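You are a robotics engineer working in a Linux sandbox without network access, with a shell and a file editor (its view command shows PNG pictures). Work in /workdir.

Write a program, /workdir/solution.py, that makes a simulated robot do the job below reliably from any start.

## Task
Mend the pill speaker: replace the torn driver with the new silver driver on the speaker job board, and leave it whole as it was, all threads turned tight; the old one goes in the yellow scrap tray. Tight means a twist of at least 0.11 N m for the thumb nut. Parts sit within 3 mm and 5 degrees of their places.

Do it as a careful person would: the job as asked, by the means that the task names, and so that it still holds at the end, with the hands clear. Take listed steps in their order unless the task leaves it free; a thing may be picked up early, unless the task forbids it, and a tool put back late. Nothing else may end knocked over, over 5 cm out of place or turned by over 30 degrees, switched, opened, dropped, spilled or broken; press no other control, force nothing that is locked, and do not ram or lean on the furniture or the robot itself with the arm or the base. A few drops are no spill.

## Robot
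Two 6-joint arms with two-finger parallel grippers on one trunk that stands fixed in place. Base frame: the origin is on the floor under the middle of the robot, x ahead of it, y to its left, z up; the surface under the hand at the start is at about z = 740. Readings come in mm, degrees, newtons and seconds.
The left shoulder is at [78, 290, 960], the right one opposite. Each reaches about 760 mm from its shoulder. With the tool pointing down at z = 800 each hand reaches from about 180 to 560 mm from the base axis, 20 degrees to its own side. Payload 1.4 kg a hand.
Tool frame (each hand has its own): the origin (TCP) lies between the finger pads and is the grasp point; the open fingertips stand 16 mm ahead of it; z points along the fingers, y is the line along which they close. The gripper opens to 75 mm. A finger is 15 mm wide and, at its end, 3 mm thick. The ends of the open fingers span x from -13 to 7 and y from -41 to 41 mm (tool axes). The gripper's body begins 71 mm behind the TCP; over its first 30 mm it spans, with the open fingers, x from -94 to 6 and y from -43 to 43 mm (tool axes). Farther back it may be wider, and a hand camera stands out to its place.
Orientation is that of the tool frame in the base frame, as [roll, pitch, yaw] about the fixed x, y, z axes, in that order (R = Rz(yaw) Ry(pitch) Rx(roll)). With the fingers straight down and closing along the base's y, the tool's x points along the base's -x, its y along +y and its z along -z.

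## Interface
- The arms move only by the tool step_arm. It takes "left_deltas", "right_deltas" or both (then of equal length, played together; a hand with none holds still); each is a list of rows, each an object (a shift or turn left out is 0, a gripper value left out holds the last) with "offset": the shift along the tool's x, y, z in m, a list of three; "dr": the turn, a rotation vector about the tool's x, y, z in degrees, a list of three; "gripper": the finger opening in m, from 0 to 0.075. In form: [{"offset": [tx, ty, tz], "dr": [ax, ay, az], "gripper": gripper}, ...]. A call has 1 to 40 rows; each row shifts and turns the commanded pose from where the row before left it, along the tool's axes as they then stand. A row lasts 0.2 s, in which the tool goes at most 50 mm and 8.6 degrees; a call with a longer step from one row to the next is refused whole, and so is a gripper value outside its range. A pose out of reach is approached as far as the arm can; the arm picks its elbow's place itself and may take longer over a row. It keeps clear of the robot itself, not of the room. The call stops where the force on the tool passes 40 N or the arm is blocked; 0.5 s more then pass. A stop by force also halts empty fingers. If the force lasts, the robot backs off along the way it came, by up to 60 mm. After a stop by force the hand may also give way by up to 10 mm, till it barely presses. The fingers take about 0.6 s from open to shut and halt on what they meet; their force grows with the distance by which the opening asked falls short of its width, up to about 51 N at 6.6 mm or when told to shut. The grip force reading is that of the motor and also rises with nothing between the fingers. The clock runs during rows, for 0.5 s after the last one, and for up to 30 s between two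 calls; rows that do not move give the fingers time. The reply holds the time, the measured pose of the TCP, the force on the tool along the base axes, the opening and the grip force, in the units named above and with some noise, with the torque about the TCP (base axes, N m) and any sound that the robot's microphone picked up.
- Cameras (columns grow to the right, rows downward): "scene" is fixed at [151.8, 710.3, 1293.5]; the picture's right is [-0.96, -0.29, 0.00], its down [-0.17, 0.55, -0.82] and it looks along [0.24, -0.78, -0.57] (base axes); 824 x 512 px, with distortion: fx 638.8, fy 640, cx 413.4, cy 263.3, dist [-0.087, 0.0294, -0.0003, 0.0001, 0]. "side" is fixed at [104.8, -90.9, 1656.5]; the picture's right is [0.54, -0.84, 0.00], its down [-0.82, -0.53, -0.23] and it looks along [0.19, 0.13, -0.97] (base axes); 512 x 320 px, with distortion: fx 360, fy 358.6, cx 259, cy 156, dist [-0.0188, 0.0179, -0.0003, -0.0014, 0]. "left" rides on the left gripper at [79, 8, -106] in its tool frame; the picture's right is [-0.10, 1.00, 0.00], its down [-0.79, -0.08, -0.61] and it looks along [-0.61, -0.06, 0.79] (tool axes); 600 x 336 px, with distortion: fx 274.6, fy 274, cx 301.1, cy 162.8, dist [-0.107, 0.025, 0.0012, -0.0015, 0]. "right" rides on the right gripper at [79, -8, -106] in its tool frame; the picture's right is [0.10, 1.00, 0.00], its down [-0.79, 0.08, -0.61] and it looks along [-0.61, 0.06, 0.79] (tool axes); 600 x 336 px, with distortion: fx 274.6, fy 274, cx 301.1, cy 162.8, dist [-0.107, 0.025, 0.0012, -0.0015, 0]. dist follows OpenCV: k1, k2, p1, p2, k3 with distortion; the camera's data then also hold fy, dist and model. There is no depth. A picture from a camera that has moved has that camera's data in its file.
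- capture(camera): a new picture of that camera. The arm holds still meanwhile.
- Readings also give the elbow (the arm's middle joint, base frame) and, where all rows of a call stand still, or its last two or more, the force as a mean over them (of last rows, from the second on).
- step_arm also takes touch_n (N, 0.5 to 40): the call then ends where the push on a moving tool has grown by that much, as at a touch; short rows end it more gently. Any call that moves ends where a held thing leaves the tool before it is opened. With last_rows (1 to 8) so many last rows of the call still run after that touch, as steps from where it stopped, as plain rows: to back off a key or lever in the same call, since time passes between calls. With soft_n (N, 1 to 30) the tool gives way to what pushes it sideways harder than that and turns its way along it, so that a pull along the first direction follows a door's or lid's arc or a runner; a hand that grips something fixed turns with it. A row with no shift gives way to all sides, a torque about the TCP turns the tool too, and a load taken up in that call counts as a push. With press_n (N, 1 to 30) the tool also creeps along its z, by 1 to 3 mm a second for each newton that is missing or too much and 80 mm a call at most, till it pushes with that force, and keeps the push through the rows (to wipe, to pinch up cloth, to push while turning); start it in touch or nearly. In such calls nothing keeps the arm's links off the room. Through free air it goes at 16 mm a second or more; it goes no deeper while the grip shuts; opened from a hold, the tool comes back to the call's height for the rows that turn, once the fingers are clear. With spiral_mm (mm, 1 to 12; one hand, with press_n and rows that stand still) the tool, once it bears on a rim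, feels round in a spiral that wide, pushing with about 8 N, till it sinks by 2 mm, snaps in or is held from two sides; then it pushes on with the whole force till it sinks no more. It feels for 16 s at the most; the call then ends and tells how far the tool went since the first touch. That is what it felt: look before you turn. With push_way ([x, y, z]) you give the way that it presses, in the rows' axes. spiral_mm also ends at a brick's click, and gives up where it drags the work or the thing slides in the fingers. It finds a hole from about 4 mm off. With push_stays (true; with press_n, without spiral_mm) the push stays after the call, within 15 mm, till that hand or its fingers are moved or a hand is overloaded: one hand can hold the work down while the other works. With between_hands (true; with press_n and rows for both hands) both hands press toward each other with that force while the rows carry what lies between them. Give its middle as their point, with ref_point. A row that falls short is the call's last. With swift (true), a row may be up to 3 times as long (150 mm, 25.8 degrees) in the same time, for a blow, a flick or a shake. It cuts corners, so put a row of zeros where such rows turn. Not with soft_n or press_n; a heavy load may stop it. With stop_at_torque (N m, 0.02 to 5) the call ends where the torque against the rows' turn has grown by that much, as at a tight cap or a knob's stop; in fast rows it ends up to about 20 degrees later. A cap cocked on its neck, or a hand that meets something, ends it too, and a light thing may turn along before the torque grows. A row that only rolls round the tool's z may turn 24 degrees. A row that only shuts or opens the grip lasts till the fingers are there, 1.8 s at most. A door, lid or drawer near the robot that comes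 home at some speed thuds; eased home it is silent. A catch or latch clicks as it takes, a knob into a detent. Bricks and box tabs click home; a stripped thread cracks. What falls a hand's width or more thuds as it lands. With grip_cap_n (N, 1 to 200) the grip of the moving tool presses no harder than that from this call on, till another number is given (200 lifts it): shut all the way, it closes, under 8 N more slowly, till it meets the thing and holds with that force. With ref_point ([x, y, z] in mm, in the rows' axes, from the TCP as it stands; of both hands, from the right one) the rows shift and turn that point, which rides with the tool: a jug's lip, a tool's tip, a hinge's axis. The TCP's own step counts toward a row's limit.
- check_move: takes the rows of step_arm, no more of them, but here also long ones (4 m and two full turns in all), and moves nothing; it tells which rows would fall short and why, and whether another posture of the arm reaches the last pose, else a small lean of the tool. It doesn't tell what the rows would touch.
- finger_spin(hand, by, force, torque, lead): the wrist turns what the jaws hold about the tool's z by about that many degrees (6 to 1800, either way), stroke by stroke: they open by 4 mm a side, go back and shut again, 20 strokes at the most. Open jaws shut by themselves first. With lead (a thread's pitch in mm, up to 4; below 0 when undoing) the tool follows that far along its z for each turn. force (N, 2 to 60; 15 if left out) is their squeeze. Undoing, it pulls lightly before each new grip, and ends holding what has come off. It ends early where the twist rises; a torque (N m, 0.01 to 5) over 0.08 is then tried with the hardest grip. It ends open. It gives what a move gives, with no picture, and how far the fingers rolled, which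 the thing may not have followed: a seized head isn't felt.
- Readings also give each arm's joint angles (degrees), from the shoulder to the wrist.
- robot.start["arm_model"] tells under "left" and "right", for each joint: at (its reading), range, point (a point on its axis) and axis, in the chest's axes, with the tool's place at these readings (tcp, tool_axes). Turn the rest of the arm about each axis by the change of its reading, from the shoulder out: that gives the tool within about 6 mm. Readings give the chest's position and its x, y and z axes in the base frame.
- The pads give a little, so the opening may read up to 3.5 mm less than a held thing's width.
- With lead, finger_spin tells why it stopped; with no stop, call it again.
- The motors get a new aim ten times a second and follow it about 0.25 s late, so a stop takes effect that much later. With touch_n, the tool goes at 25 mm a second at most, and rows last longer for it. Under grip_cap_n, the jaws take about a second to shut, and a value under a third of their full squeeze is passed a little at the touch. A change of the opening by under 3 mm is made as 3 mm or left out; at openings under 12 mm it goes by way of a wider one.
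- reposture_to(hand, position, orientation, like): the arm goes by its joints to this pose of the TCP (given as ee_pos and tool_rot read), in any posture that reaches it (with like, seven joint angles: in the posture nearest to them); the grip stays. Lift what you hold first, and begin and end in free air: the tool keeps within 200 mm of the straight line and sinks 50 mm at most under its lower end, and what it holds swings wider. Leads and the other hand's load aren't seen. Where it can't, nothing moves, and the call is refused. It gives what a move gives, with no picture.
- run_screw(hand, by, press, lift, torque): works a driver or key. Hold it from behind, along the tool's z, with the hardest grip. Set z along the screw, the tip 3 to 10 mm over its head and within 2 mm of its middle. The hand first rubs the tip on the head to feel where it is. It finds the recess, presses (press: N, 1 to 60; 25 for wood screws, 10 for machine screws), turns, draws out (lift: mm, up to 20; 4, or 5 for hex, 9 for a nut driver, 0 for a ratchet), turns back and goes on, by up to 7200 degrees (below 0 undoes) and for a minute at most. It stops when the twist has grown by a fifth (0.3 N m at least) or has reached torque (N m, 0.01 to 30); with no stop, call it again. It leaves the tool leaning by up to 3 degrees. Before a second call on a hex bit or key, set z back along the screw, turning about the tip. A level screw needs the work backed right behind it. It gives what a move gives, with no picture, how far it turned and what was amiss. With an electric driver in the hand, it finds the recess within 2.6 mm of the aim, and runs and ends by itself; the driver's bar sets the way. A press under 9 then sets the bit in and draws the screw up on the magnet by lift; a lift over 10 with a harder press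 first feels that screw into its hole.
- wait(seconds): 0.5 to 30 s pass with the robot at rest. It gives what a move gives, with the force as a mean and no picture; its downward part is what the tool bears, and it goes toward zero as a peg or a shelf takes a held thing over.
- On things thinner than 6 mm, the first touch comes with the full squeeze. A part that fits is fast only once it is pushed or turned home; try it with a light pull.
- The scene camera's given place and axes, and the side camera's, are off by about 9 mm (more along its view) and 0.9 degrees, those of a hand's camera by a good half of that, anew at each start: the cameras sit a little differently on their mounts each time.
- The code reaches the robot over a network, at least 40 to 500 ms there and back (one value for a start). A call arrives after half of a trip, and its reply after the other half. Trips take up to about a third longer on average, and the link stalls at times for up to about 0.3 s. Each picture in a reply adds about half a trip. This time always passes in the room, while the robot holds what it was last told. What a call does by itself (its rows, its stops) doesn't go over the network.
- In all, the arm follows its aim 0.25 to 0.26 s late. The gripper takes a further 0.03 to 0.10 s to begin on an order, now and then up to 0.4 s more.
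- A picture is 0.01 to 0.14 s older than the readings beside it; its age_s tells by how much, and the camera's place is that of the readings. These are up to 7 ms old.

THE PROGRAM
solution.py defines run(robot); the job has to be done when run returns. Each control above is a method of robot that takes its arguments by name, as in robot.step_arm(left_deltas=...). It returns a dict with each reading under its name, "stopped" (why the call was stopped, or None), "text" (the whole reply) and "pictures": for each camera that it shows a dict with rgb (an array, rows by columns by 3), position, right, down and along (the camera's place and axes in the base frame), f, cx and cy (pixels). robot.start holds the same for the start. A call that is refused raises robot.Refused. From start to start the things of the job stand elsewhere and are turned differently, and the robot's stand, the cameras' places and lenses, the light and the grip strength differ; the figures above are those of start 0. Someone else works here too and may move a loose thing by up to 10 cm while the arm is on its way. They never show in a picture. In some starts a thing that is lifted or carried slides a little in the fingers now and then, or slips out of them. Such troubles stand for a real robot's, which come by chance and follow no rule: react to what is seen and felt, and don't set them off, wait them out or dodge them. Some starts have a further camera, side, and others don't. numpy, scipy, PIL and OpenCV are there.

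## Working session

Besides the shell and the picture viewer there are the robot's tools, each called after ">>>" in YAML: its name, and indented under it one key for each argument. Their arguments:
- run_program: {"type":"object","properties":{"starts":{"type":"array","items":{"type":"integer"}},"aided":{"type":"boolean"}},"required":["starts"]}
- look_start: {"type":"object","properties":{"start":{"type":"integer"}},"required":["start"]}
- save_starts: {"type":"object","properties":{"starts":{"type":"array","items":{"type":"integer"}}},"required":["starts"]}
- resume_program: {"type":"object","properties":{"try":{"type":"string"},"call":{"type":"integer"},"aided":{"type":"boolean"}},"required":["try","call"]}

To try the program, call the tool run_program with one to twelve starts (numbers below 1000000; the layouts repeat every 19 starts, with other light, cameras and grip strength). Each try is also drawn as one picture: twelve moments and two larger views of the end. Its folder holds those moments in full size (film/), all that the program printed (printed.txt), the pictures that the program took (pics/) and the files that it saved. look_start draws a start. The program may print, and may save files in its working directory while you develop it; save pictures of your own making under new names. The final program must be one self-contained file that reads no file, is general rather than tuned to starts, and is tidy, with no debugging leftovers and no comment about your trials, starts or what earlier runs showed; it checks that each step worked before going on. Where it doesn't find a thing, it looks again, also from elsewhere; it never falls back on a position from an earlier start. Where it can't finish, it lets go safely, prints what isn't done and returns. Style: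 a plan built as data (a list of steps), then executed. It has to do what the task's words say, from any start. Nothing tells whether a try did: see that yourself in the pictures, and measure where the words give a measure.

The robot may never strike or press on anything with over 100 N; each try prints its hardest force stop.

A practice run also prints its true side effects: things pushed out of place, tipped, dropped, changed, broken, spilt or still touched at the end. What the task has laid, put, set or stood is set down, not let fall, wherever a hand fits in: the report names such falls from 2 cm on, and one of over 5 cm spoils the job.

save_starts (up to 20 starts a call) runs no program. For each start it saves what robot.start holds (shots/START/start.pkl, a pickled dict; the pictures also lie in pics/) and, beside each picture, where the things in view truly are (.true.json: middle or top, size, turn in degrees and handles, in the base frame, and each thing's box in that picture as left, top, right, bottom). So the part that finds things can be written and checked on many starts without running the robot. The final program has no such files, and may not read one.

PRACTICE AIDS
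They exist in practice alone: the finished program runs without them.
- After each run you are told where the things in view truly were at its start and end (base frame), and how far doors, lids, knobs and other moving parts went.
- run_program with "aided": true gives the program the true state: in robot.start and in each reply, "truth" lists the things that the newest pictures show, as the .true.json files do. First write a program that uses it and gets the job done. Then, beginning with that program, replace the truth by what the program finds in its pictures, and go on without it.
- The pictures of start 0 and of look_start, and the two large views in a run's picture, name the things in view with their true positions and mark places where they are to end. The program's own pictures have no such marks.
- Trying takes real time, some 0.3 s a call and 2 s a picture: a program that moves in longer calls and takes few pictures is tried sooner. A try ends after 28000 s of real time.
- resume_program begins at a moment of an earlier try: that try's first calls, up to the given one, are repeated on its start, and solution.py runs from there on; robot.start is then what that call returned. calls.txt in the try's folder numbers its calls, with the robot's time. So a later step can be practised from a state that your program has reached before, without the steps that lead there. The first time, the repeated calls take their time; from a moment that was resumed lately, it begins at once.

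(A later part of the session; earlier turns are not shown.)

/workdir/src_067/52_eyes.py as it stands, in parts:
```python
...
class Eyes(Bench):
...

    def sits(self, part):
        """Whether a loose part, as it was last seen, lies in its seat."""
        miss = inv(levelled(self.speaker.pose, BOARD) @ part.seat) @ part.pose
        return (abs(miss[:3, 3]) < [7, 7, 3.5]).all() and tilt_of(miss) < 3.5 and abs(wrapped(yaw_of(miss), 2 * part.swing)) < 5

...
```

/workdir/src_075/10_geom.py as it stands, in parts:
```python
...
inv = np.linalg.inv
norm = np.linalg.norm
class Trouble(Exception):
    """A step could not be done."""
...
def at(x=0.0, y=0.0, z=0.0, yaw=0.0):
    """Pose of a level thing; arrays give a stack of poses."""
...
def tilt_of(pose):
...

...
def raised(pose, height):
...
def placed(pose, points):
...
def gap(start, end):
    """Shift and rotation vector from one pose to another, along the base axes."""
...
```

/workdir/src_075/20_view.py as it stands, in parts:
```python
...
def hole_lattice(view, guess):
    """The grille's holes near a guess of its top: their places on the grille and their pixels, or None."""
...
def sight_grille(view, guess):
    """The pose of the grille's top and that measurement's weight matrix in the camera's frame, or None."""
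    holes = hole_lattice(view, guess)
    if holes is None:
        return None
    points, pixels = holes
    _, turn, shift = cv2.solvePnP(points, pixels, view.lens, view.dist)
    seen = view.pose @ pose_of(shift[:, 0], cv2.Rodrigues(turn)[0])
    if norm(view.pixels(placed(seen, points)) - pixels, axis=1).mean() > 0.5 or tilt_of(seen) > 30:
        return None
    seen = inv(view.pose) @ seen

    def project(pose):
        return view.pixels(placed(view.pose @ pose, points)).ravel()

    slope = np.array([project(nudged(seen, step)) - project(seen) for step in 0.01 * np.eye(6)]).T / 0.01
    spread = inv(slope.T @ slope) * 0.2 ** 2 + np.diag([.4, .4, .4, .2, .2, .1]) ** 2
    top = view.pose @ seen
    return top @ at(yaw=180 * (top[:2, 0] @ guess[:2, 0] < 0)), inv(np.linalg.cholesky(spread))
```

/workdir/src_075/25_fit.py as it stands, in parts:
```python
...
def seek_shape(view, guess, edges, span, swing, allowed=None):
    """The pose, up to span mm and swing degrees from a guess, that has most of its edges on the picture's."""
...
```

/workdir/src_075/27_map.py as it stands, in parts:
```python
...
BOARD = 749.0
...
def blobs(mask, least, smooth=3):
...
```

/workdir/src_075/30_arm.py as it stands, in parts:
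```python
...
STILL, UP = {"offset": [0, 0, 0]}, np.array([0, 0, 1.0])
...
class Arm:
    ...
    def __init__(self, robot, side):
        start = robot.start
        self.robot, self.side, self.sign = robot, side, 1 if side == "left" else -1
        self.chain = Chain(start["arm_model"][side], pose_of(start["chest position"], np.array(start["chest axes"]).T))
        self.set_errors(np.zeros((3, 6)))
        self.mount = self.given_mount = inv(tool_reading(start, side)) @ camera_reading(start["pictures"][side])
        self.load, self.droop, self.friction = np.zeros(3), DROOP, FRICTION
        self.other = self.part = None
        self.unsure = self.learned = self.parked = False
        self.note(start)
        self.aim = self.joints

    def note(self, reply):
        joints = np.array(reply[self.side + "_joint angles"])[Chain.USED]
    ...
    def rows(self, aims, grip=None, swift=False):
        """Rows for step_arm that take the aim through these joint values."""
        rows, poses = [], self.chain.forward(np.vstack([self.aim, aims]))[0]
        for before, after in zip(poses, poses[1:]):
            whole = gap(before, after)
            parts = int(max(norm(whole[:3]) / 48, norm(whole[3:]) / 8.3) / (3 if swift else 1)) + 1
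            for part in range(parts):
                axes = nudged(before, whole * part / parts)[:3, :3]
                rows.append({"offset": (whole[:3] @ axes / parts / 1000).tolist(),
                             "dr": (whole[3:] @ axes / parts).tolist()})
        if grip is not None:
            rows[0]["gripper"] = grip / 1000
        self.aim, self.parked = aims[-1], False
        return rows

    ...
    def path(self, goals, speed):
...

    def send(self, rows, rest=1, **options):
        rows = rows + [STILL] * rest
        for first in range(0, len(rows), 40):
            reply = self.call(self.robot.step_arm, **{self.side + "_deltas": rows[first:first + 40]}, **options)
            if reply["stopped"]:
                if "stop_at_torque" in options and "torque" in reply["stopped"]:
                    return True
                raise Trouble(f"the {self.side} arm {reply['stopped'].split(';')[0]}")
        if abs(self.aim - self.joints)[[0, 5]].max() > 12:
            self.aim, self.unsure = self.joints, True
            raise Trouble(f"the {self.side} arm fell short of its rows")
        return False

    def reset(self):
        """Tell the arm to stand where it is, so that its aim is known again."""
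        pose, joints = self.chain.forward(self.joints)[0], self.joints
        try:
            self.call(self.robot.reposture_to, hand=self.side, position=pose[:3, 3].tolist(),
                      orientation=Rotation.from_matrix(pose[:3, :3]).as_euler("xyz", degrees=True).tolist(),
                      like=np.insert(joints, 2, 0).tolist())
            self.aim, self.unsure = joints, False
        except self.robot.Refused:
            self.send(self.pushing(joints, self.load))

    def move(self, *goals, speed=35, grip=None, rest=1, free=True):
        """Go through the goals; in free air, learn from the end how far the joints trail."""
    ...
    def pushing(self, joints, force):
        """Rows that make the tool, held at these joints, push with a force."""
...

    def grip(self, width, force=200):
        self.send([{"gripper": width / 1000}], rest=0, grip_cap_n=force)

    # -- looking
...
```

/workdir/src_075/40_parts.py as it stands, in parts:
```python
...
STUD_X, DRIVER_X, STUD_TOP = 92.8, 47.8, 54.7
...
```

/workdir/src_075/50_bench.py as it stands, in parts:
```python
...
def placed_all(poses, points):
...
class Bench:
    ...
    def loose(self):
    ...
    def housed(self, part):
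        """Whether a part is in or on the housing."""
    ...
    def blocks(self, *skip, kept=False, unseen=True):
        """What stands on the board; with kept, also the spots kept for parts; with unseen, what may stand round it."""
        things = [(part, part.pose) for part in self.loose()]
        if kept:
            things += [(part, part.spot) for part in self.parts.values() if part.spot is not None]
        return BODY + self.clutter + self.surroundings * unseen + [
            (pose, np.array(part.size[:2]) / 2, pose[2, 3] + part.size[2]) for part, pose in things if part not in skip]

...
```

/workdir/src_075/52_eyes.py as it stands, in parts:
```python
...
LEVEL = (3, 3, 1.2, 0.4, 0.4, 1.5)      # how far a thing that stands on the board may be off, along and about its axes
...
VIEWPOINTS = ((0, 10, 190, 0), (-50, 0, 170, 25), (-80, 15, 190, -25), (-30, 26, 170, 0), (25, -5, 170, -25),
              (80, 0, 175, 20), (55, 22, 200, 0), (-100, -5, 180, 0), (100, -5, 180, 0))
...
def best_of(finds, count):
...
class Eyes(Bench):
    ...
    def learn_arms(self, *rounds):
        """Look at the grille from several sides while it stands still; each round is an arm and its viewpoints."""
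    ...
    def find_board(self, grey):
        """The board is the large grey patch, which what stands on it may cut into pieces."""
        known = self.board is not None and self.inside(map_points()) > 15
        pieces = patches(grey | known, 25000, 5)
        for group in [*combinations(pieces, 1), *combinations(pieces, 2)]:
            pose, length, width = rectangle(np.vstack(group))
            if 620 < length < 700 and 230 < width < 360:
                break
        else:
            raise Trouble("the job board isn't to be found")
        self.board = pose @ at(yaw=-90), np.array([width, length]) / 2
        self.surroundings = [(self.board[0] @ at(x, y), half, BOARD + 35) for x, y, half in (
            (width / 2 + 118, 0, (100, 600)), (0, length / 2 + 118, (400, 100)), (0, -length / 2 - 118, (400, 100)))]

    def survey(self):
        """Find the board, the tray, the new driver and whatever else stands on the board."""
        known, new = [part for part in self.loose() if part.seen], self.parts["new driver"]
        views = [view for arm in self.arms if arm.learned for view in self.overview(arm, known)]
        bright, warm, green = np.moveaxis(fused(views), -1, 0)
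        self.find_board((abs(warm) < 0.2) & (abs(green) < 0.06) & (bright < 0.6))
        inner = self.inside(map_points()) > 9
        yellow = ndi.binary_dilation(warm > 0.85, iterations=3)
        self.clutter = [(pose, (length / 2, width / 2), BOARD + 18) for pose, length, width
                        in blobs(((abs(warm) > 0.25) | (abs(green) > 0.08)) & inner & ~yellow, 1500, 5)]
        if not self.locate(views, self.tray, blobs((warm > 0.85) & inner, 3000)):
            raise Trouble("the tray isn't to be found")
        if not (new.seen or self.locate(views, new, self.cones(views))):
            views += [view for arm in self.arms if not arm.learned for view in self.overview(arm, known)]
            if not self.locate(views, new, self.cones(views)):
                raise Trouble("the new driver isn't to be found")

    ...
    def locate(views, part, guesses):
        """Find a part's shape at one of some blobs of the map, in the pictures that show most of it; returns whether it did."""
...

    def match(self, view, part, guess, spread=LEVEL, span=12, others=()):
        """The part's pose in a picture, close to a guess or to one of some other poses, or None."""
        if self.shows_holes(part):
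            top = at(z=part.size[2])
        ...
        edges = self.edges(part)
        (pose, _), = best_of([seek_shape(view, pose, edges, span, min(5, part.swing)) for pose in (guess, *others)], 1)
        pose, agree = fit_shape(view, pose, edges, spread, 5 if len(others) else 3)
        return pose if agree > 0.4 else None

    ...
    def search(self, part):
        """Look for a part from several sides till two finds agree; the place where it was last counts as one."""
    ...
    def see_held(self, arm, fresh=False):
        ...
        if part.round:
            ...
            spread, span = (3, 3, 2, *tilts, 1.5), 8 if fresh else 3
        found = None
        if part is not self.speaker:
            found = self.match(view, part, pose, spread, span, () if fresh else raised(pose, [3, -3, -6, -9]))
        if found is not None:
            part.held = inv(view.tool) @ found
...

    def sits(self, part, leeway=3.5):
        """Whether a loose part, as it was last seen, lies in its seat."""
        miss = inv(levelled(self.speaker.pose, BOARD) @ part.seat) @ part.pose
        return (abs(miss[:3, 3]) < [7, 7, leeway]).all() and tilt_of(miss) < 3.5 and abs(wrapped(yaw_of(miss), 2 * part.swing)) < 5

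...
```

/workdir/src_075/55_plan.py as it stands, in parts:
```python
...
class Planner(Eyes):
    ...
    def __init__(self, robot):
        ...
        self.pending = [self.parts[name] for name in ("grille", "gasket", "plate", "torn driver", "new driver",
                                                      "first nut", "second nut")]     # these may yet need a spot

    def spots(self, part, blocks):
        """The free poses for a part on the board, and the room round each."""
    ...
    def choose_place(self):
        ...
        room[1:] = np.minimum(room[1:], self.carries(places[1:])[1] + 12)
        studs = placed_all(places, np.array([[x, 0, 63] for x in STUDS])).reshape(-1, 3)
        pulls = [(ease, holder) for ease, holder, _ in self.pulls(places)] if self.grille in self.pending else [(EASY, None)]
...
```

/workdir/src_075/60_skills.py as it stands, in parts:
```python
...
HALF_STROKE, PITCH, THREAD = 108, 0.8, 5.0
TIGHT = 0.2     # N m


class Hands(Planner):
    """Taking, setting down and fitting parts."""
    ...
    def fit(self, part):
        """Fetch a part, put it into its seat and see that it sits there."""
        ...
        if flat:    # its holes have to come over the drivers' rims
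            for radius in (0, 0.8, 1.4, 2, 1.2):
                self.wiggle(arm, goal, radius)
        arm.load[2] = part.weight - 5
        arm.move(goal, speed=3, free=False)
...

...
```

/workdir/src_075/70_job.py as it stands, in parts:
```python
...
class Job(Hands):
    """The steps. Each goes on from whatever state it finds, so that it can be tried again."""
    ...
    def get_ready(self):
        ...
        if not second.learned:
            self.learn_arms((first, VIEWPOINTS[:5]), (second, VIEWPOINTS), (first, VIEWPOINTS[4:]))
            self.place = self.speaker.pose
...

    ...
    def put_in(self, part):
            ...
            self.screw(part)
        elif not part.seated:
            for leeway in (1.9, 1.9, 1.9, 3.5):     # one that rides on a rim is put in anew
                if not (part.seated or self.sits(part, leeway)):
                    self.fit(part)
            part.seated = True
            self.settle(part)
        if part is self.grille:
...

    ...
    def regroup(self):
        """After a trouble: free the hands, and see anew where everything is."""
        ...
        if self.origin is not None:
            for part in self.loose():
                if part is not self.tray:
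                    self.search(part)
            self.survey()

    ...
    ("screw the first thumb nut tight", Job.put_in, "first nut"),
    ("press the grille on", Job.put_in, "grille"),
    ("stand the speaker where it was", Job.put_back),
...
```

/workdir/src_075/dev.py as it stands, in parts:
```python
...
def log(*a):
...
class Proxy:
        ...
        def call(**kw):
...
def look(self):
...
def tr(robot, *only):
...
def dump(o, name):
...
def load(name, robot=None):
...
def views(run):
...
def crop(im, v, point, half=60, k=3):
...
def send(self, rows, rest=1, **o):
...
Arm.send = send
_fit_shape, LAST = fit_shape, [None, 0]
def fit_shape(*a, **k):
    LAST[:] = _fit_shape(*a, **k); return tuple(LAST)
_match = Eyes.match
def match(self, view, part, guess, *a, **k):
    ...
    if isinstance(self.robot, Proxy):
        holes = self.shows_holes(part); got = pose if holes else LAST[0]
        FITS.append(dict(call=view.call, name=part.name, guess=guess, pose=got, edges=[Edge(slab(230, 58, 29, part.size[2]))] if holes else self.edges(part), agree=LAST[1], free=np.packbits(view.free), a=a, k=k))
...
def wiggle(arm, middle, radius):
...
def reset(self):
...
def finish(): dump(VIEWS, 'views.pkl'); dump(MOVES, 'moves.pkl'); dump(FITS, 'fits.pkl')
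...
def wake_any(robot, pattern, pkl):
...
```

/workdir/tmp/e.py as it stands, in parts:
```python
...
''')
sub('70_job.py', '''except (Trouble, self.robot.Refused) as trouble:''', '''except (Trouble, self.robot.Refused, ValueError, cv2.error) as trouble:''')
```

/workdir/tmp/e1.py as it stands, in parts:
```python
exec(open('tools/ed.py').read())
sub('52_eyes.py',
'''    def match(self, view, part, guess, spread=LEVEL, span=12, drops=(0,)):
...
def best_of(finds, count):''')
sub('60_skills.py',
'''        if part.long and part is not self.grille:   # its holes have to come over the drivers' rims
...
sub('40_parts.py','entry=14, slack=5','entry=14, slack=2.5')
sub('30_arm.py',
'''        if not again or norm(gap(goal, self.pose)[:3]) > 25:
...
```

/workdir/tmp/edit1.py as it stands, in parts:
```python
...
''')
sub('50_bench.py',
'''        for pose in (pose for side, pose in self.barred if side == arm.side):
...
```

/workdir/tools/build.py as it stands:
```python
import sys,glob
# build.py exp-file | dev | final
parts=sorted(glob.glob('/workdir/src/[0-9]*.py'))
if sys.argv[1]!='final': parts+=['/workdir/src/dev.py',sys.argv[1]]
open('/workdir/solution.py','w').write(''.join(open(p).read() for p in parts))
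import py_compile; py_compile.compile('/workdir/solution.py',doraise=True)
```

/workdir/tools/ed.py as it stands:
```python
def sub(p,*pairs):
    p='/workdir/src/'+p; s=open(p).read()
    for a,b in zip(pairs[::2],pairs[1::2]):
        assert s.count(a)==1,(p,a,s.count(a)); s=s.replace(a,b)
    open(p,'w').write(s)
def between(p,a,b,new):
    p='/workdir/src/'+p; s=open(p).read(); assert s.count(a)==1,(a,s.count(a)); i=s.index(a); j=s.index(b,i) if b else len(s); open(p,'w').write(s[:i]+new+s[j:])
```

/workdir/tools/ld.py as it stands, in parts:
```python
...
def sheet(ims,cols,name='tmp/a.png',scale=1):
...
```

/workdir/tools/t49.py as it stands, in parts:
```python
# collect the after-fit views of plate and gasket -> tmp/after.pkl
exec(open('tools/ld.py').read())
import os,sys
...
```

```bash
cd /workdir && cat > tmp/e2.py <<'EOF'
exec(open('tools/ed.py').read())
sub('30_arm.py',
'''        self.aim = self.joints

    def note''','''        self.aim = self.former_aim = self.joints

    def note''',
'''        self.aim, self.parked = aims[-1], False
''','''        self.former_aim, self.aim, self.parked = self.aim, aims[-1], False
''',
'''    def send(self, rows, rest=1, **options):
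        rows = rows + [STILL] * rest
        for first in range(0, len(rows), 40):
            reply = self.call(self.robot.step_arm, **{self.side + "_deltas": rows[first:first + 40]}, **options)
''','''    def send(self, rows, rest=1, again=True, **options):
        """Play rows; returns whether a torque ended them. If the arm balks at the first, it is led up to them anew."""
        rows = rows + [STILL] * rest
        for first in range(0, len(rows), 40):
            reply = self.call(self.robot.step_arm, **{self.side + "_deltas": rows[first:first + 40]}, **options)
            if again and not first and "(row 1: the arm can't take" in reply["text"] and not reply["stopped"]:
                start, end = self.former_aim, self.aim
                self.reset()
                lead_in, self.aim = self.rows(np.array([(self.aim + start) / 2, start])), end
                return self.send(lead_in + rows, 0, again=False, **options)
''',
'''        if abs(self.aim - self.joints)[[0, 5]].max() > 12:
            self.aim, self.unsure = self.joints, True
            raise Trouble(f"the {self.side} arm fell short of its rows")
''','''        if abs(self.aim - self.joints)[[0, 5]].max() > 12:
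            self.aim, self.unsure = self.joints, True
            raise Trouble(f"the {self.side} arm fell short of its rows")
''',
'''    def grip(self, width, force=200):
''','''    def grip(self, width, force=200):
        self.former_aim = self.aim
''')
sub('20_view.py',
'''    holes = hole_lattice(view, guess)
''','''    holes = hole_lattice(view, guess) or hole_lattice(view, raised(guess, 16)) or hole_lattice(view, raised(guess, -16))
''')
sub('52_eyes.py',
'''spread=LEVEL, span=12, others=()):''','''spread=LEVEL, span=12, others=(), reach=3):''',
'''        (pose, _), = best_of([seek_shape(view, pose, edges, span, min(5, part.swing)) for pose in (guess, *others)], 1)
        pose, agree = fit_shape(view, pose, edges, spread, 5 if len(others) else 3)
''','''        rough = best_of([seek_shape(view, pose, edges, span, min(5, part.swing)) for pose in (guess, *others)], 2)
        pose, agree, _ = max(((*fit_shape(view, pose, edges, spread, reach), score) for pose, score in rough),
                             key=lambda find: find[1] * find[2])
''',
'''        found = None
        if part is not self.speaker:
            found = self.match(view, part, pose, spread, span, () if fresh else raised(pose, [3, -3, -6, -9]))
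''','''        slides = {} if fresh else {"others": raised(pose, [3, -3, -6, -9]), "reach": 5}
        found = None if part is self.speaker else self.match(view, part, pose, spread, span, **slides)
''',
'''        else:
            raise Trouble("the job board isn't to be found")
''','''        else:
            if self.board is None:
                raise Trouble("the job board isn't to be found")
            return
''',
'''        yellow = ndi.binary_dilation(warm > 0.85, iterations=3)
        self.clutter = [(pose, (length / 2, width / 2), BOARD + 18) for pose, length, width
                        in blobs(((abs(warm) > 0.25) | (abs(green) > 0.08)) & inner & ~yellow, 1500, 5)]
        if not self.locate(views, self.tray, blobs((warm > 0.85) & inner, 3000)):
''','''        yellow = (warm > 0.85) | ndi.binary_closing((warm > 0.85) & inner, iterations=12)
        coloured = ((abs(warm) > 0.25) | (abs(green) > 0.08)) & ~ndi.binary_dilation(yellow, iterations=3)
        self.clutter = [(pose, (length / 2, width / 2), BOARD + 18) for pose, length, width in blobs(coloured & inner, 1500, 5)]
        if not self.locate(views, self.tray, blobs(yellow & inner, 3000)) and self.tray.pose is None:
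''')
sub('50_bench.py',
'''        things = [(part, part.pose) for part in self.loose()]
''','''        things = [(part, part.pose) for part in self.loose() if not (self.speaker in skip and self.housed(part))]
''')
sub('55_plan.py',
'''"first nut", "second nut")]     # these may yet need a spot
''','''"first nut", "second nut")]     # these may yet need a spot
        self.horizon = 655      # so far from its shoulder, an arm can still look into the grille's holes
''',
'''        studs = placed_all(places, np.array([[x, 0, 63]''','''        for arm in (arm for arm in self.arms if not arm.learned):
            room = np.minimum(room, (self.horizon - norm(places[:, :2, 3] - arm.chain.points[0, :2], axis=1)) / 2)
        studs = placed_all(places, np.array([[x, 0, 63]''')
sub('70_job.py',
'''            self.learn_arms((first, VIEWPOINTS[:5]),''','''            self.place, self.horizon = None, self.horizon - 15      # should this fail, a nearer place is next
            self.learn_arms((first, VIEWPOINTS[:5]),''',
'''            for part in self.loose():
                if part is not self.tray:
                    self.search(part)
''','''            for part in reversed(self.loose()):
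                if part is not self.tray and self.search(part) and part.seat is not None and part.edges and not part.round:
                    part.seated = self.sits(part)
''',
'''        elif not part.seated:
            for leeway in (1.9, 1.9, 1.9, 3.5):     # one that rides on a rim is put in anew
                if not (part.seated or self.sits(part, leeway)):
                    self.fit(part)
            part.seated = True
''','''        else:
            if not (part.seated or self.sits(part)):
                self.fit(part)
            part.seated = True
''',
'''    ("press the grille on",''','''    ("see that the second thumb nut is still tight", Job.put_in, "second nut"),
    ("press the grille on",''')
sub('52_eyes.py','''    def sits(self, part, leeway=3.5):''','''    def sits(self, part):''','''< [7, 7, leeway]).all() and tilt_of(miss) < 3.5''','''< [7, 7, 4]).all() and tilt_of(miss) < 5''')
sub('60_skills.py',
'''            for radius in (0, 0.8, 1.4, 2, 1.2):
                self.wiggle(arm, goal, radius)
''','''            arm.load[2] = part.weight - 2.5
            arm.move(*self.speaker.pose @ at(*RUB.T) @ seat @ inv(part.held), speed=3, free=False)
''',
'''TIGHT = 0.2     # N m
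''','''TIGHT = 0.2     # N m
RUB = 6 * np.array([[0, 0], [0, 1], [0, -1], [0, 0], [1, 0], [-1, 0], [0, 0], [0, 1], [0, -1], [0, 0]])
''')
EOF
python tmp/e2.py; sed -n 120,177p src/dev.py; grep "==== s1[23]" runs/075_start47/log.txt runs/075_start42/log.txt; grep -n "settle" src/*.py
```

```text
_calibrate = Eyes.calibrate
def calibrate(self):
    r = _calibrate(self)
    if isinstance(self.robot, Proxy): log('      c%d cal %s n%d worst %.1f' % (self.robot.calls, self.sightings[-1][0][0], len(self.sightings), r), self.stands[-1])
    return r
Eyes.calibrate = calibrate
def finish(): dump(VIEWS, 'views.pkl'); dump(MOVES, 'moves.pkl'); dump(FITS, 'fits.pkl')
def mark(b, name):
    dump(b, name + '.pkl'); log('==== %s call %d t %.0f cpu %.0f' % (name, b.robot.calls, b.robot.time, _time.process_time()))
_init = Trouble.__init__
def trouble_init(self, *a):
    _init(self, *a)
    if LOGF: log('   TROUBLE', *a, ' @', '/'.join('%s:%d' % (f.name, f.lineno) for f in traceback.extract_stack()[-9:-1] if f.name not in ('attempt', 'run', 'traced', 'steps')))
Trouble.__init__ = trouble_init
def steps(job, first=0, last=99, tries=6):
    try:
        for index, (words, action, *names) in list(enumerate(PLAN))[first:last]:
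            mark(job, 's%02d' % index); log('#', words)
            if not job.attempt(action, *[job.parts[n] for n in names], tries=tries):
                print('FAILED at', index, words, 'call', job.robot.calls)
                return False
            finish()
        print('DONE call', job.robot.calls, 't', job.robot.time)
    except Exception:
        log(traceback.format_exc()); print(traceback.format_exc()[-400:])
    finally:
        mark(job, 'end'); finish()
def wake_any(robot, pattern, pkl):
    import glob, re
    found = []
    for f in glob.glob('/workdir/runs/%s/log.txt' % pattern):
        m = re.search(r'==== %s call (\d+) t (\d+)' % pkl, open(f).read())
        if m:
            run = f.split('/')[-2]; b = load('/workdir/runs/%s/%s.pkl' % (run, pkl), None)
            d = abs(float(m[2]) - robot.start.get('time', float(m[2])))
            for side, p in robot.start['pictures'].items():
                if side in ('left', 'right'):
                    a = getattr(b, side); d += norm((a.chain.forward(a.joints)[0] @ a.given_mount)[:3, 3] - p['position'])
            found.append((d, run, int(m[1])))
    d, run, call = min(found); print('woke', run, call, round(d, 1))
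    return wake(robot, run, pkl, call)
def wake(robot, run, pkl, call):
    robot = Proxy(robot, call); b = load('/workdir/runs/%s/%s.pkl' % (run, pkl), robot)
    if not hasattr(b, 'surroundings'): b.surroundings, b.clutter = b.clutter[:3], b.clutter[3:]
    for k, q in make_parts().items(): b.parts[k].edges = q.edges; b.parts[k].slack = q.slack; b.parts[k].__dict__.setdefault('sag', 0.0)
    if 'left_ee_pos' in robot.start:
        for a in b.arms: a.note(robot.start)
    return b
_push_both = Bench.push_both
def push_both(self, joints, forces):
    try: return _push_both(self, joints, forces)
    finally:
        if isinstance(self.robot, Proxy): log('      c%d push' % self.robot.calls, *['%s F%s at %s w%.1f' % (a.side[0], f, gap(a.base @ a.chain.forward(a.links(joints[a]))[0], a.pose), a.width) for a, f in forces.items()])
Bench.push_both = push_both
_stance = Hands.stance
def stance(self, holder, frame):
    r = _stance(self, holder, frame); log('      stance', r[0][0, 3], r[2]); return r
Hands.stance = stance
runs/075_start47/log.txt:==== s12 call 370 t 827 cpu 67
runs/075_start47/log.txt:==== s13 call 403 t 911 cpu 70
runs/075_start42/log.txt:==== s12 call 361 t 788 cpu 62
runs/075_start42/log.txt:==== s13 call 463 t 1074 cpu 69
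src/60_skills.py:61:    def settle(self, part):
src/60_skills.py:84:        self.settle(part)
src/70_job.py:68:            self.settle(part)
```

```bash
cd /workdir && cat > tmp/e3.py <<'EOF'
exec(open('tools/ed.py').read())
sub('30_arm.py','self.send(self.pushing(joints, self.load))','self.send(self.pushing(joints, self.load), again=False)')
sub('dev.py',"    if not hasattr(b, 'surroundings'): b.surroundings, b.clutter = b.clutter[:3], b.clutter[3:]\n","    b.__dict__.setdefault('horizon', 655)\n    for a in b.arms: a.__dict__.setdefault('former_aim', a.aim)\n")
EOF
python tmp/e3.py; cat > exp/e36.py <<'EOF'
_ins = Hands.insert
def ins(self, arm, seat, entry):
    _ins(self, arm, seat, entry)
    g = self.speaker.pose @ seat @ inv(arm.part.held)
    arm.load[2] = 0
    s = self.speaker.pose @ at(*BIAS, 0) @ seat @ inv(arm.part.held)
    arm.move(raised(g, 6), raised(s, 6), speed=3, free=False)
    arm.load[2] = -1
    arm.move(s, speed=3, free=False)
    arm.look(); log('BEFORE RUB', BIAS, gap(g, arm.pose)); tr(self.robot, 'gasket', 'housing')
Hands.insert = ins
def run(robot):
    global BIAS
    b = wake_any(robot, '075*', 's12'); g = b.parts['gasket']
    for BIAS in ((0, 3), (0, -3), (3, 0), (-3, 0), (2, 2), (-2, -2)):
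        try: b.fit(g)
        except Trouble as t: b.regroup()
        g.seated = False
    finish()
EOF
python tools/build.py exp/e36.py
```

```text
(no output)
```

>>> resume_program:
  try: "075_start47"
  call: 370
  aided: true

```text
start 47: the program ran to its end; ended at 1595 s after 295 calls; force stops 0; side effects: none; picture: runs/076_start47/film.png
truly, at the start (base frame, mm): pill speaker housing middle [418.0, 62.0, 776.0], turned -98.0 degrees; silver driver middle [407.0, 256.0, 762.0], turned 23.0 degrees; pill speaker grille middle [418.0, 62.0, 790.0], turned -98.0 degrees; yellow scrap tray top [266.0, -34.0, 753.0], turned 62.0 degrees; scrap tray middle [266.0, -34.0, 759.0], turned -118.0 degrees; speaker job board middle [308.0, 98.0, 744.0], turned -92.0 degrees; parts rest middle [213.0, 102.0, 756.0], turned -92.0 degrees; solder reel middle [181.0, -290.0, 754.0], turned -85.0 degrees; speaker leaflet middle [629.0, 17.0, 873.0], turned -91.0 degrees; wooden caddy middle [421.0, -380.0, 762.0], turned -90.0 degrees; solder reel middle [181.0, -376.0, 754.0], turned -94.0 degrees; blue cloth middle [597.0, 434.0, 762.0], its own corners [[616.0, 372.0, 741.0], [536.0, 341.0, 758.0], [568.0, 497.0, 741.0], [738.0, 389.0, 760.0]], 19% lying open
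truly, at the end (base frame, mm): pill speaker housing middle [392.0, 70.0, 776.0], turned -103.0 degrees; silver driver middle [402.0, 117.0, 775.0], turned 75.0 degrees; silver driver middle [380.0, 24.0, 775.0], turned -103.0 degrees; driver gasket middle [391.0, 70.0, 787.0], turned -103.0 degrees; clamp plate middle [356.0, 390.0, 755.0], turned -1.0 degrees; thumb nut middle [436.0, 320.0, 754.0], turned 63.0 degrees; thumb nut middle [377.0, 321.0, 754.0], turned 11.0 degrees; pill speaker grille middle [312.0, 228.0, 768.0], turned -91.0 degrees; torn driver middle [267.0, -35.0, 766.0], turned 152.0 degrees; yellow scrap tray top [266.0, -33.0, 753.0], turned 62.0 degrees; speaker job board middle [308.0, 98.0, 744.0], turned -92.0 degrees; scrap tray middle [266.0, -33.0, 759.0], turned -118.0 degrees; parts rest middle [213.0, 102.0, 756.0], turned -92.0 degrees; solder reel middle [181.0, -290.0, 754.0], turned -85.0 degrees; solder reel middle [181.0, -376.0, 754.0], turned -94.0 degrees; speaker leaflet middle [629.0, 17.0, 873.0], turned -91.0 degrees
woke 075_start47 370 0.8
```

```bash
cd /workdir && grep -v "held\|speaker\|pick\|insert" runs/076_start47/log.txt | sed 's/silv[^;]*;//g' | cut -c1-130 | head -90
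```

```text
  fit c370 t828 gasket
      c372 l gasket  [ 318.3 -144.6  750. ] -150.8 d [ 0.3  0.3  0.1 -0.2  0.3  0.1] ag 0.76
      c375 l gasket  [ 318.2 -144.9  750.5] -150.8 d [-0.1 -0.2  0.5 -0.2  0.4 -0. ] ag 0.84
BEFORE RUB (0, 3) [-0.5  0.6  2.4 -0.5 -0.3  0.3]
    T: housing [397.0, 69.0, 776.0] -104.0 0; gasket [397.0, 69.0, 789.0] -104.0 1
      c395 l gasket  [397.   70.6 790.9] 75.9 d [ 0.4  0.6  6.6  2.2 -0.4  0.3] ag 0.72
    T: housing [397.0, 69.0, 776.0] -104.0 0;   gasket [397.0, 69.0, 789.0] -104.0 3; grille [312.0, 228.0, 768.0] -91.0 0
  fit c395 t882 gasket
      c397 l gasket  [396.7  69.4 786.2] 75.9 d [ 0.3  0.3  0.1  0.1 -0.  -0. ] ag 0.80
      c401 l gasket  [396.5  69.  786.4] 75.9 d [-0.2 -0.4  0.2 -0.   0.  -0. ] ag 0.76
BEFORE RUB (0, -3) [ 1.2 -1.4  1.7  0.1  0.5  0.1]
    T: housing [397.0, 69.0, 776.0] -104.0 0; gasket [397.0, 68.0, 788.0] -104.0 1
      c421 l gasket  [396.7  70.4 790.2] 76.1 d [ 0.8  0.3  6.2  2.7 -0.6  0.3] ag 0.71
    T: housing [397.0, 69.0, 776.0] -104.0 0;   gasket [397.0, 68.0, 787.0] -104.0 0; grille [312.0, 228.0, 768.0] -91.0 0
  fit c421 t934 gasket
      c423 l gasket  [396.5  68.7 785.3] 75.9 d [ 0.2 -0.1 -0.1  0.1 -0.  -0. ] ag 0.85
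      c426 l gasket  [396.   68.7 785.3] 75.8 d [-0.5 -0.   0.  -0.   0.  -0.1] ag 0.82
      c438 wiggle 0.0 dz -0.7 h 11.1
      c439 wiggle 1.2 dz -0.8 h 10.3
      c440 wiggle 2.2 dz -0.2 h 10.1
      c441 wiggle 3.2 dz -0.3 h 9.8
      c452 wiggle 0.0 dz 1.1 h 18.3
      c453 wiggle 1.2 dz 0.6 h 18.8
      c454 wiggle 2.2 dz -1.2 h 17.6
      c455 wiggle 3.2 dz -2.2 h 15.5
      c456 wiggle 0.0 dz -0.1 h 15.4
      c457 wiggle 1.2 dz -0.7 h 14.6
      c458 wiggle 2.2 dz -1.8 h 12.9
      c459 wiggle 0.0 dz -0.1 h 12.8
      c460 wiggle 1.2 dz -1.3 h 11.5
      c461 wiggle 2.2 dz -0.8 h 10.7
      c462 wiggle 3.2 dz -1.3 h 9.5
      c474 wiggle 0.0 dz 0.5 h 8.9
      c475 wiggle 1.2 dz 0.5 h 9.4
      c476 wiggle 2.2 dz 0.0 h 9.4
      c477 wiggle 3.2 dz 0.1 h 9.5
      c490 wiggle 0.0 dz 0.3 h 8.9
      c491 wiggle 1.2 dz 1.0 h 9.8
      c492 wiggle 2.2 dz -0.1 h 9.8
      c493 wiggle 3.2 dz 0.5 h 10.3
  regroup c494 t1184
      c494 reset left lag [-0.2 -1.1 -0.8  0.8 -0.  -0.3]
      c496 reset right lag [ 0.5  0.1 -0.1  0.4  0.2  0.6]
  put c498 t1189 left [ 364.5 -116.3  749. ] 29
      c506 l gasket  [ 365.3 -119.5  750.8] 29.4 d [-1.8 -1.1  1.8  0.   0.1  0. ] ag 0.95
    T: housing [394.0, 70.0, 776.0] -104.0 0;   gasket [367.0, -117.0, 751.0] -151.0 0; grille [312.0, 229.0, 768.0] -91.0 0; torn
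  search c506 t1204 torn driver
    -> True cpu 1.4 [265.9 -33.7 749.7] -28
  search c509 t1215 gasket
    -> True cpu 1.5 [ 365.7 -118.6  748.4] 29
  search c511 t1219 plate
    -> True cpu 1.7 [354.8 393.3 749.5] 179
  search c514 t1226 second nut
    -> True cpu 0.1 [375.4 325.  748.9] -61
  search c516 t1230 first nut
    -> True cpu 0.1 [434.7 323.  749. ] -1
  search c518 t1233 grille
      c520 l grille  [309.8 230.5 748.2] 88.9 d [-0.9  1.1 -0.8  0.5  0.2  0.2] ag 0.00
    -> True cpu 0.2 [309.8 230.5 748.2] 89
    -> True cpu 0.5 [391.5  71.8 748.6] 76
  survey c522 t1239
  fit c543 t1273 gasket
      c546 l gasket  [ 364.7 -119.9  749.5] 29.3 d [-1.  -1.3  1.2  0.1 -0.1 -0.1] ag 0.88
      c550 l gasket  [ 365.6 -119.1  750.1] 29.5 d [ 1.   0.8  0.6  0.1 -0.1  0.2] ag 0.81
      c563 wiggle 0.0 dz 1.5 h 19.3
      c564 wiggle 1.2 dz -3.5 h 15.8
      c565 wiggle 0.0 dz -0.8 h 15.0
      c566 wiggle 1.2 dz -2.6 h 12.4
      c567 wiggle 0.0 dz -0.4 h 11.9
      c568 wiggle 1.2 dz -2.4 h 9.5
      c569 wiggle 0.0 dz -0.1 h 9.4
      c570 wiggle 1.2 dz -0.0 h 9.4
      c571 wiggle 2.2 dz -0.2 h 9.2
      c572 wiggle 3.2 dz -2.2 h 7.1
      c573 wiggle 0.0 dz -2.4 h 4.6
      c574 wiggle 0.0 dz -0.7 h 3.9
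      c575 wiggle 1.2 dz 0.5 h 4.4
      c576 wiggle 2.2 dz -0.7 h 3.7
      c577 wiggle 3.2 dz -0.1 h 3.6
BEFORE RUB (-3, 0) [-0.6 -2.2  2.5  0.  -0.4  0.5]
    T: housing [393.0, 70.0, 776.0] -104.0 0; gasket [393.0, 70.0, 790.0] -103.0 2
      c586 l gasket  [392.4  71.8 790.5] 76.5 d [0.8 0.1 6.5 3.3 0.4 0.4] ag 0.81
    T: housing [393.0, 70.0, 776.0] -104.0 0;   gasket [392.0, 70.0, 789.0] -104.0 1; plate [356.0, 390.0, 755.0] -1.0 0; nut [436
  fit c586 t1405 gasket
      c588 l gasket  [391.3  69.6 786.7] 76.4 d [-0.8 -0.8  0.1  0.1 -0.  -0.2] ag 0.82
      c590 l gasket  [391.1  69.4 786.7] 76.4 d [-0.2 -0.2  0.   0.   0.   0. ] ag 0.85
      c606 wiggle 0.0 dz 0.8 h 10.0
      c607 wiggle 1.2 dz 0.2 h 10.2
      c608 wiggle 2.2 dz -0.0 h 10.2
      c609 wiggle 3.2 dz 0.0 h 10.2
```

```bash
cd /workdir && python - <<'EOF'
exec(open('tools/ed.py').read())
sub('dev.py',"got = pose if holes else LAST[0]","got = pose if holes or pose is not None else LAST[0]; LAST[1] = next((g for p, g in ALL if p is pose), LAST[1]); ALL.clear()",
"_fit_shape, LAST = fit_shape, [None, 0]","_fit_shape, LAST, ALL = fit_shape, [None, 0], []",
"LAST[:] = _fit_shape(*a, **k); return","LAST[:] = _fit_shape(*a, **k); ALL[:] = ALL[-3:] + [tuple(LAST)]; return")
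EOF
grep -n "held\|speaker  \|wiggle 0.0\|RUB" runs/076_start47/log.txt | cut -c1-130 | head -40
cat > tools/t51.py <<'EOF'
# pre-insertion views of gasket -> tmp/pre.pkl
exec(open('tools/ld.py').read())
import os,re
out=[]
for d in sorted(glob.glob('runs/07[2-9]_*')):
    if not os.path.exists(d+'/views.pkl'): continue
    F=load(d+'/fits.pkl'); M=load(d+'/moves.pkl'); vs=None
    for i,f in enumerate(F):
        if f['name'] in('gasket','plate') and i>1 and F[i-1]['name']=='speaker' and F[i-2]['name']==f['name'] and F[i-2]['call']==F[i-1]['call']:
            vs=vs or {v.call:v for v in views(d[5:])}
            nxt=[m for m in M if m['call']==f['call']+1]
            if nxt and 'onward' in nxt[0]['who']:
                out.append((d[5:],F[i-2],F[i-1],f,vs[F[i-1]['call']],vs[f['call']],vs[f['call']].tool[2,3]-nxt[0]['pose'][2,3]))
dump(out,'tmp/pre.pkl')
EOF
python tools/t51.py; cat > tools/t52.py <<'EOF'
exec(open('tools/ld.py').read())
ims=[]
for run,f0,fs,f,v0,v,drop in load('tmp/pre.pkl'):
    if f['name']!='gasket': continue
    ends=placed(f['pose'],np.array([[STUD_X,0,5],[-STUD_X,0,5]])); e=ends[norm(ends-v.pose[:3,3],axis=1).argmin()]
    im=np.ascontiguousarray(crop(cv2.resize(v.rgb,None,fx=5,fy=5,interpolation=cv2.INTER_CUBIC),v,e,20,5))
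    cv2.putText(im,'%s %d %.0f'%(run[-2:],v.call,drop),(3,16),0,.55,(255,255,0),2); ims.append(im)
sheet(ims,8)
EOF
python tools/t52.py
```

```text
5:      c378 l gasket (held)  [ 317.8 -145.7  750.9] -150.9 d [-0.6 -0.3  0.4 -0.2  0.7 -0.2] ag 0.86
7:      c381 l gasket (held)  [333.9  74.7 826.3] 75.9 d [-0.   0.   0.4  0.6  0.4 -0.2] ag 0.77
8:      c381 l speaker  [396.6  70.1 748.6] 75.6 d [-0.4  0.2 -0.4  0.1  0.  -0.3] ag 0.76
9:      c385 l gasket (held)  [396.7  70.7 807.4] 75.7 d [ 0.1  0.  -1.2 -0.5  0.5  0. ] ag 0.84
10:BEFORE RUB (0, 3) [-0.5  0.6  2.4 -0.5 -0.3  0.3]
18:      c404 l gasket (held)  [396.7  69.7 786.2] 75.6 d [ 0.5  0.2 -0.4 -0.1  0.1 -0.3] ag 0.71
20:      c407 l gasket (held)  [331.1  75.8 821.4] 75.5 d [-0.4  0.  -0.5 -0.1 -0.7  0. ] ag 0.79
21:      c407 l speaker  [396.   70.1 748.3] 75.9 d [-0.6  0.  -0.7  0.1 -0.   0.3] ag 0.76
22:      c411 l gasket (held)  [395.9  70.5 806.1] 75.8 d [ 0.4  0.9  0.3 -0.2 -0.2 -0.1] ag 0.87
23:BEFORE RUB (0, -3) [ 1.2 -1.4  1.7  0.1  0.5  0.1]
31:      c429 l gasket (held)  [395.8  69.1 785.4] 75.8 d [ 0.3 -0.4 -0.3 -0.3  0.1 -0.1] ag 0.76
33:      c432 l gasket (held)  [330.5  75.5 819.6] 75.9 d [-0.5 -0.  -0.6 -0.2 -0.3  0.1] ag 0.81
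34:      c432 l speaker  [394.8  70.4 748.4] 76.5 d [-1.2  0.3 -0.6 -0.  -0.1  0.6] ag 0.79
35:      c436 l gasket (held)  [395.1  71.7 808.2] 76.5 d [ 0.5  1.   0.6 -0.1  0.3 -0.1] ag 0.87
36:      c438 wiggle 0.0 dz -0.7 h 11.1
40:      c444 l gasket (held)  [329.9  72.6 822.2] 77.3 d [-0.9 -1.4 -2.   5.5 -1.2  0.5] ag 0.79
41:      c444 l speaker  [393.9  70.3 748.6] 76.9 d [-0.8 -0.1 -0.4  0.  -0.1  0.3] ag 0.81
42:      c450 l gasket (held)  [395.4  72.7 808.9] 76.4 d [ 1.   1.9  2.7  0.5 -0.2 -0.4] ag 0.84
43:      c452 wiggle 0.0 dz 1.1 h 18.3
47:      c456 wiggle 0.0 dz -0.1 h 15.4
50:      c459 wiggle 0.0 dz -0.1 h 12.8
54:      c465 l gasket (held)  [327.3  74.4 825.4] 77.3 d [-0.5 -0.3 -0.5  5.3 -1.2  0.5] ag 0.68
55:      c465 l speaker  [392.5  70.3 748.6] 76.3 d [-1.5  0.  -0.4  0.  -0.1 -0.5] ag 0.82
56:      c472 l gasket (held)  [392.9  70.  807.3] 76.3 d [-0.1 -0.3 -0.5 -0.5 -0.5  0. ] ag 0.83
57:      c474 wiggle 0.0 dz 0.5 h 8.9
61:      c480 l gasket (held)  [330.7  78.7 828.7] 76.2 d [ 0.2  0.6  0.9  6.2 -1.1  0. ] ag 0.96
62:      c480 l speaker  [392.9  71.2 748.5] 76.2 d [ 0.5  0.9 -0.5  0.  -0.1 -0.1] ag 0.78
63:      c488 l gasket (held)  [391.1  71.  804.9] 76.4 d [-0.3 -0.7 -1.  -0.5 -0.5 -0. ] ag 0.81
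64:      c490 wiggle 0.0 dz 0.3 h 8.9
73:      c500 l gasket (held)  [ 362.6 -114.9  767.4] 29.1 d [ 0.6  0.3  0.6  2.8 -5.3  0.1] ag 0.78
96:      c553 l gasket (held)  [ 365.8 -120.3  750. ] 29.4 d [ 0.7 -0.   0.2  0.6 -0.2  0.1] ag 0.78
98:      c556 l gasket (held)  [327.   77.7 821.3] 75.4 d [-0.4  0.1 -0.5  0.1 -0.3 -0. ] ag 0.85
99:      c556 l speaker  [391.7  71.7 748.4] 76.1 d [ 0.2 -0.2 -0.6  0.  -0.1  0.6] ag 0.81
100:      c561 l gasket (held)  [392.4  73.6 810.2] 76.1 d [ 0.6  1.2  1.5  0.2  0.1 -0.2] ag 0.85
101:      c563 wiggle 0.0 dz 1.5 h 19.3
103:      c565 wiggle 0.0 dz -0.8 h 15.0
105:      c567 wiggle 0.0 dz -0.4 h 11.9
107:      c569 wiggle 0.0 dz -0.1 h 9.4
111:      c573 wiggle 0.0 dz -2.4 h 4.6
112:      c574 wiggle 0.0 dz -0.7 h 3.9
```

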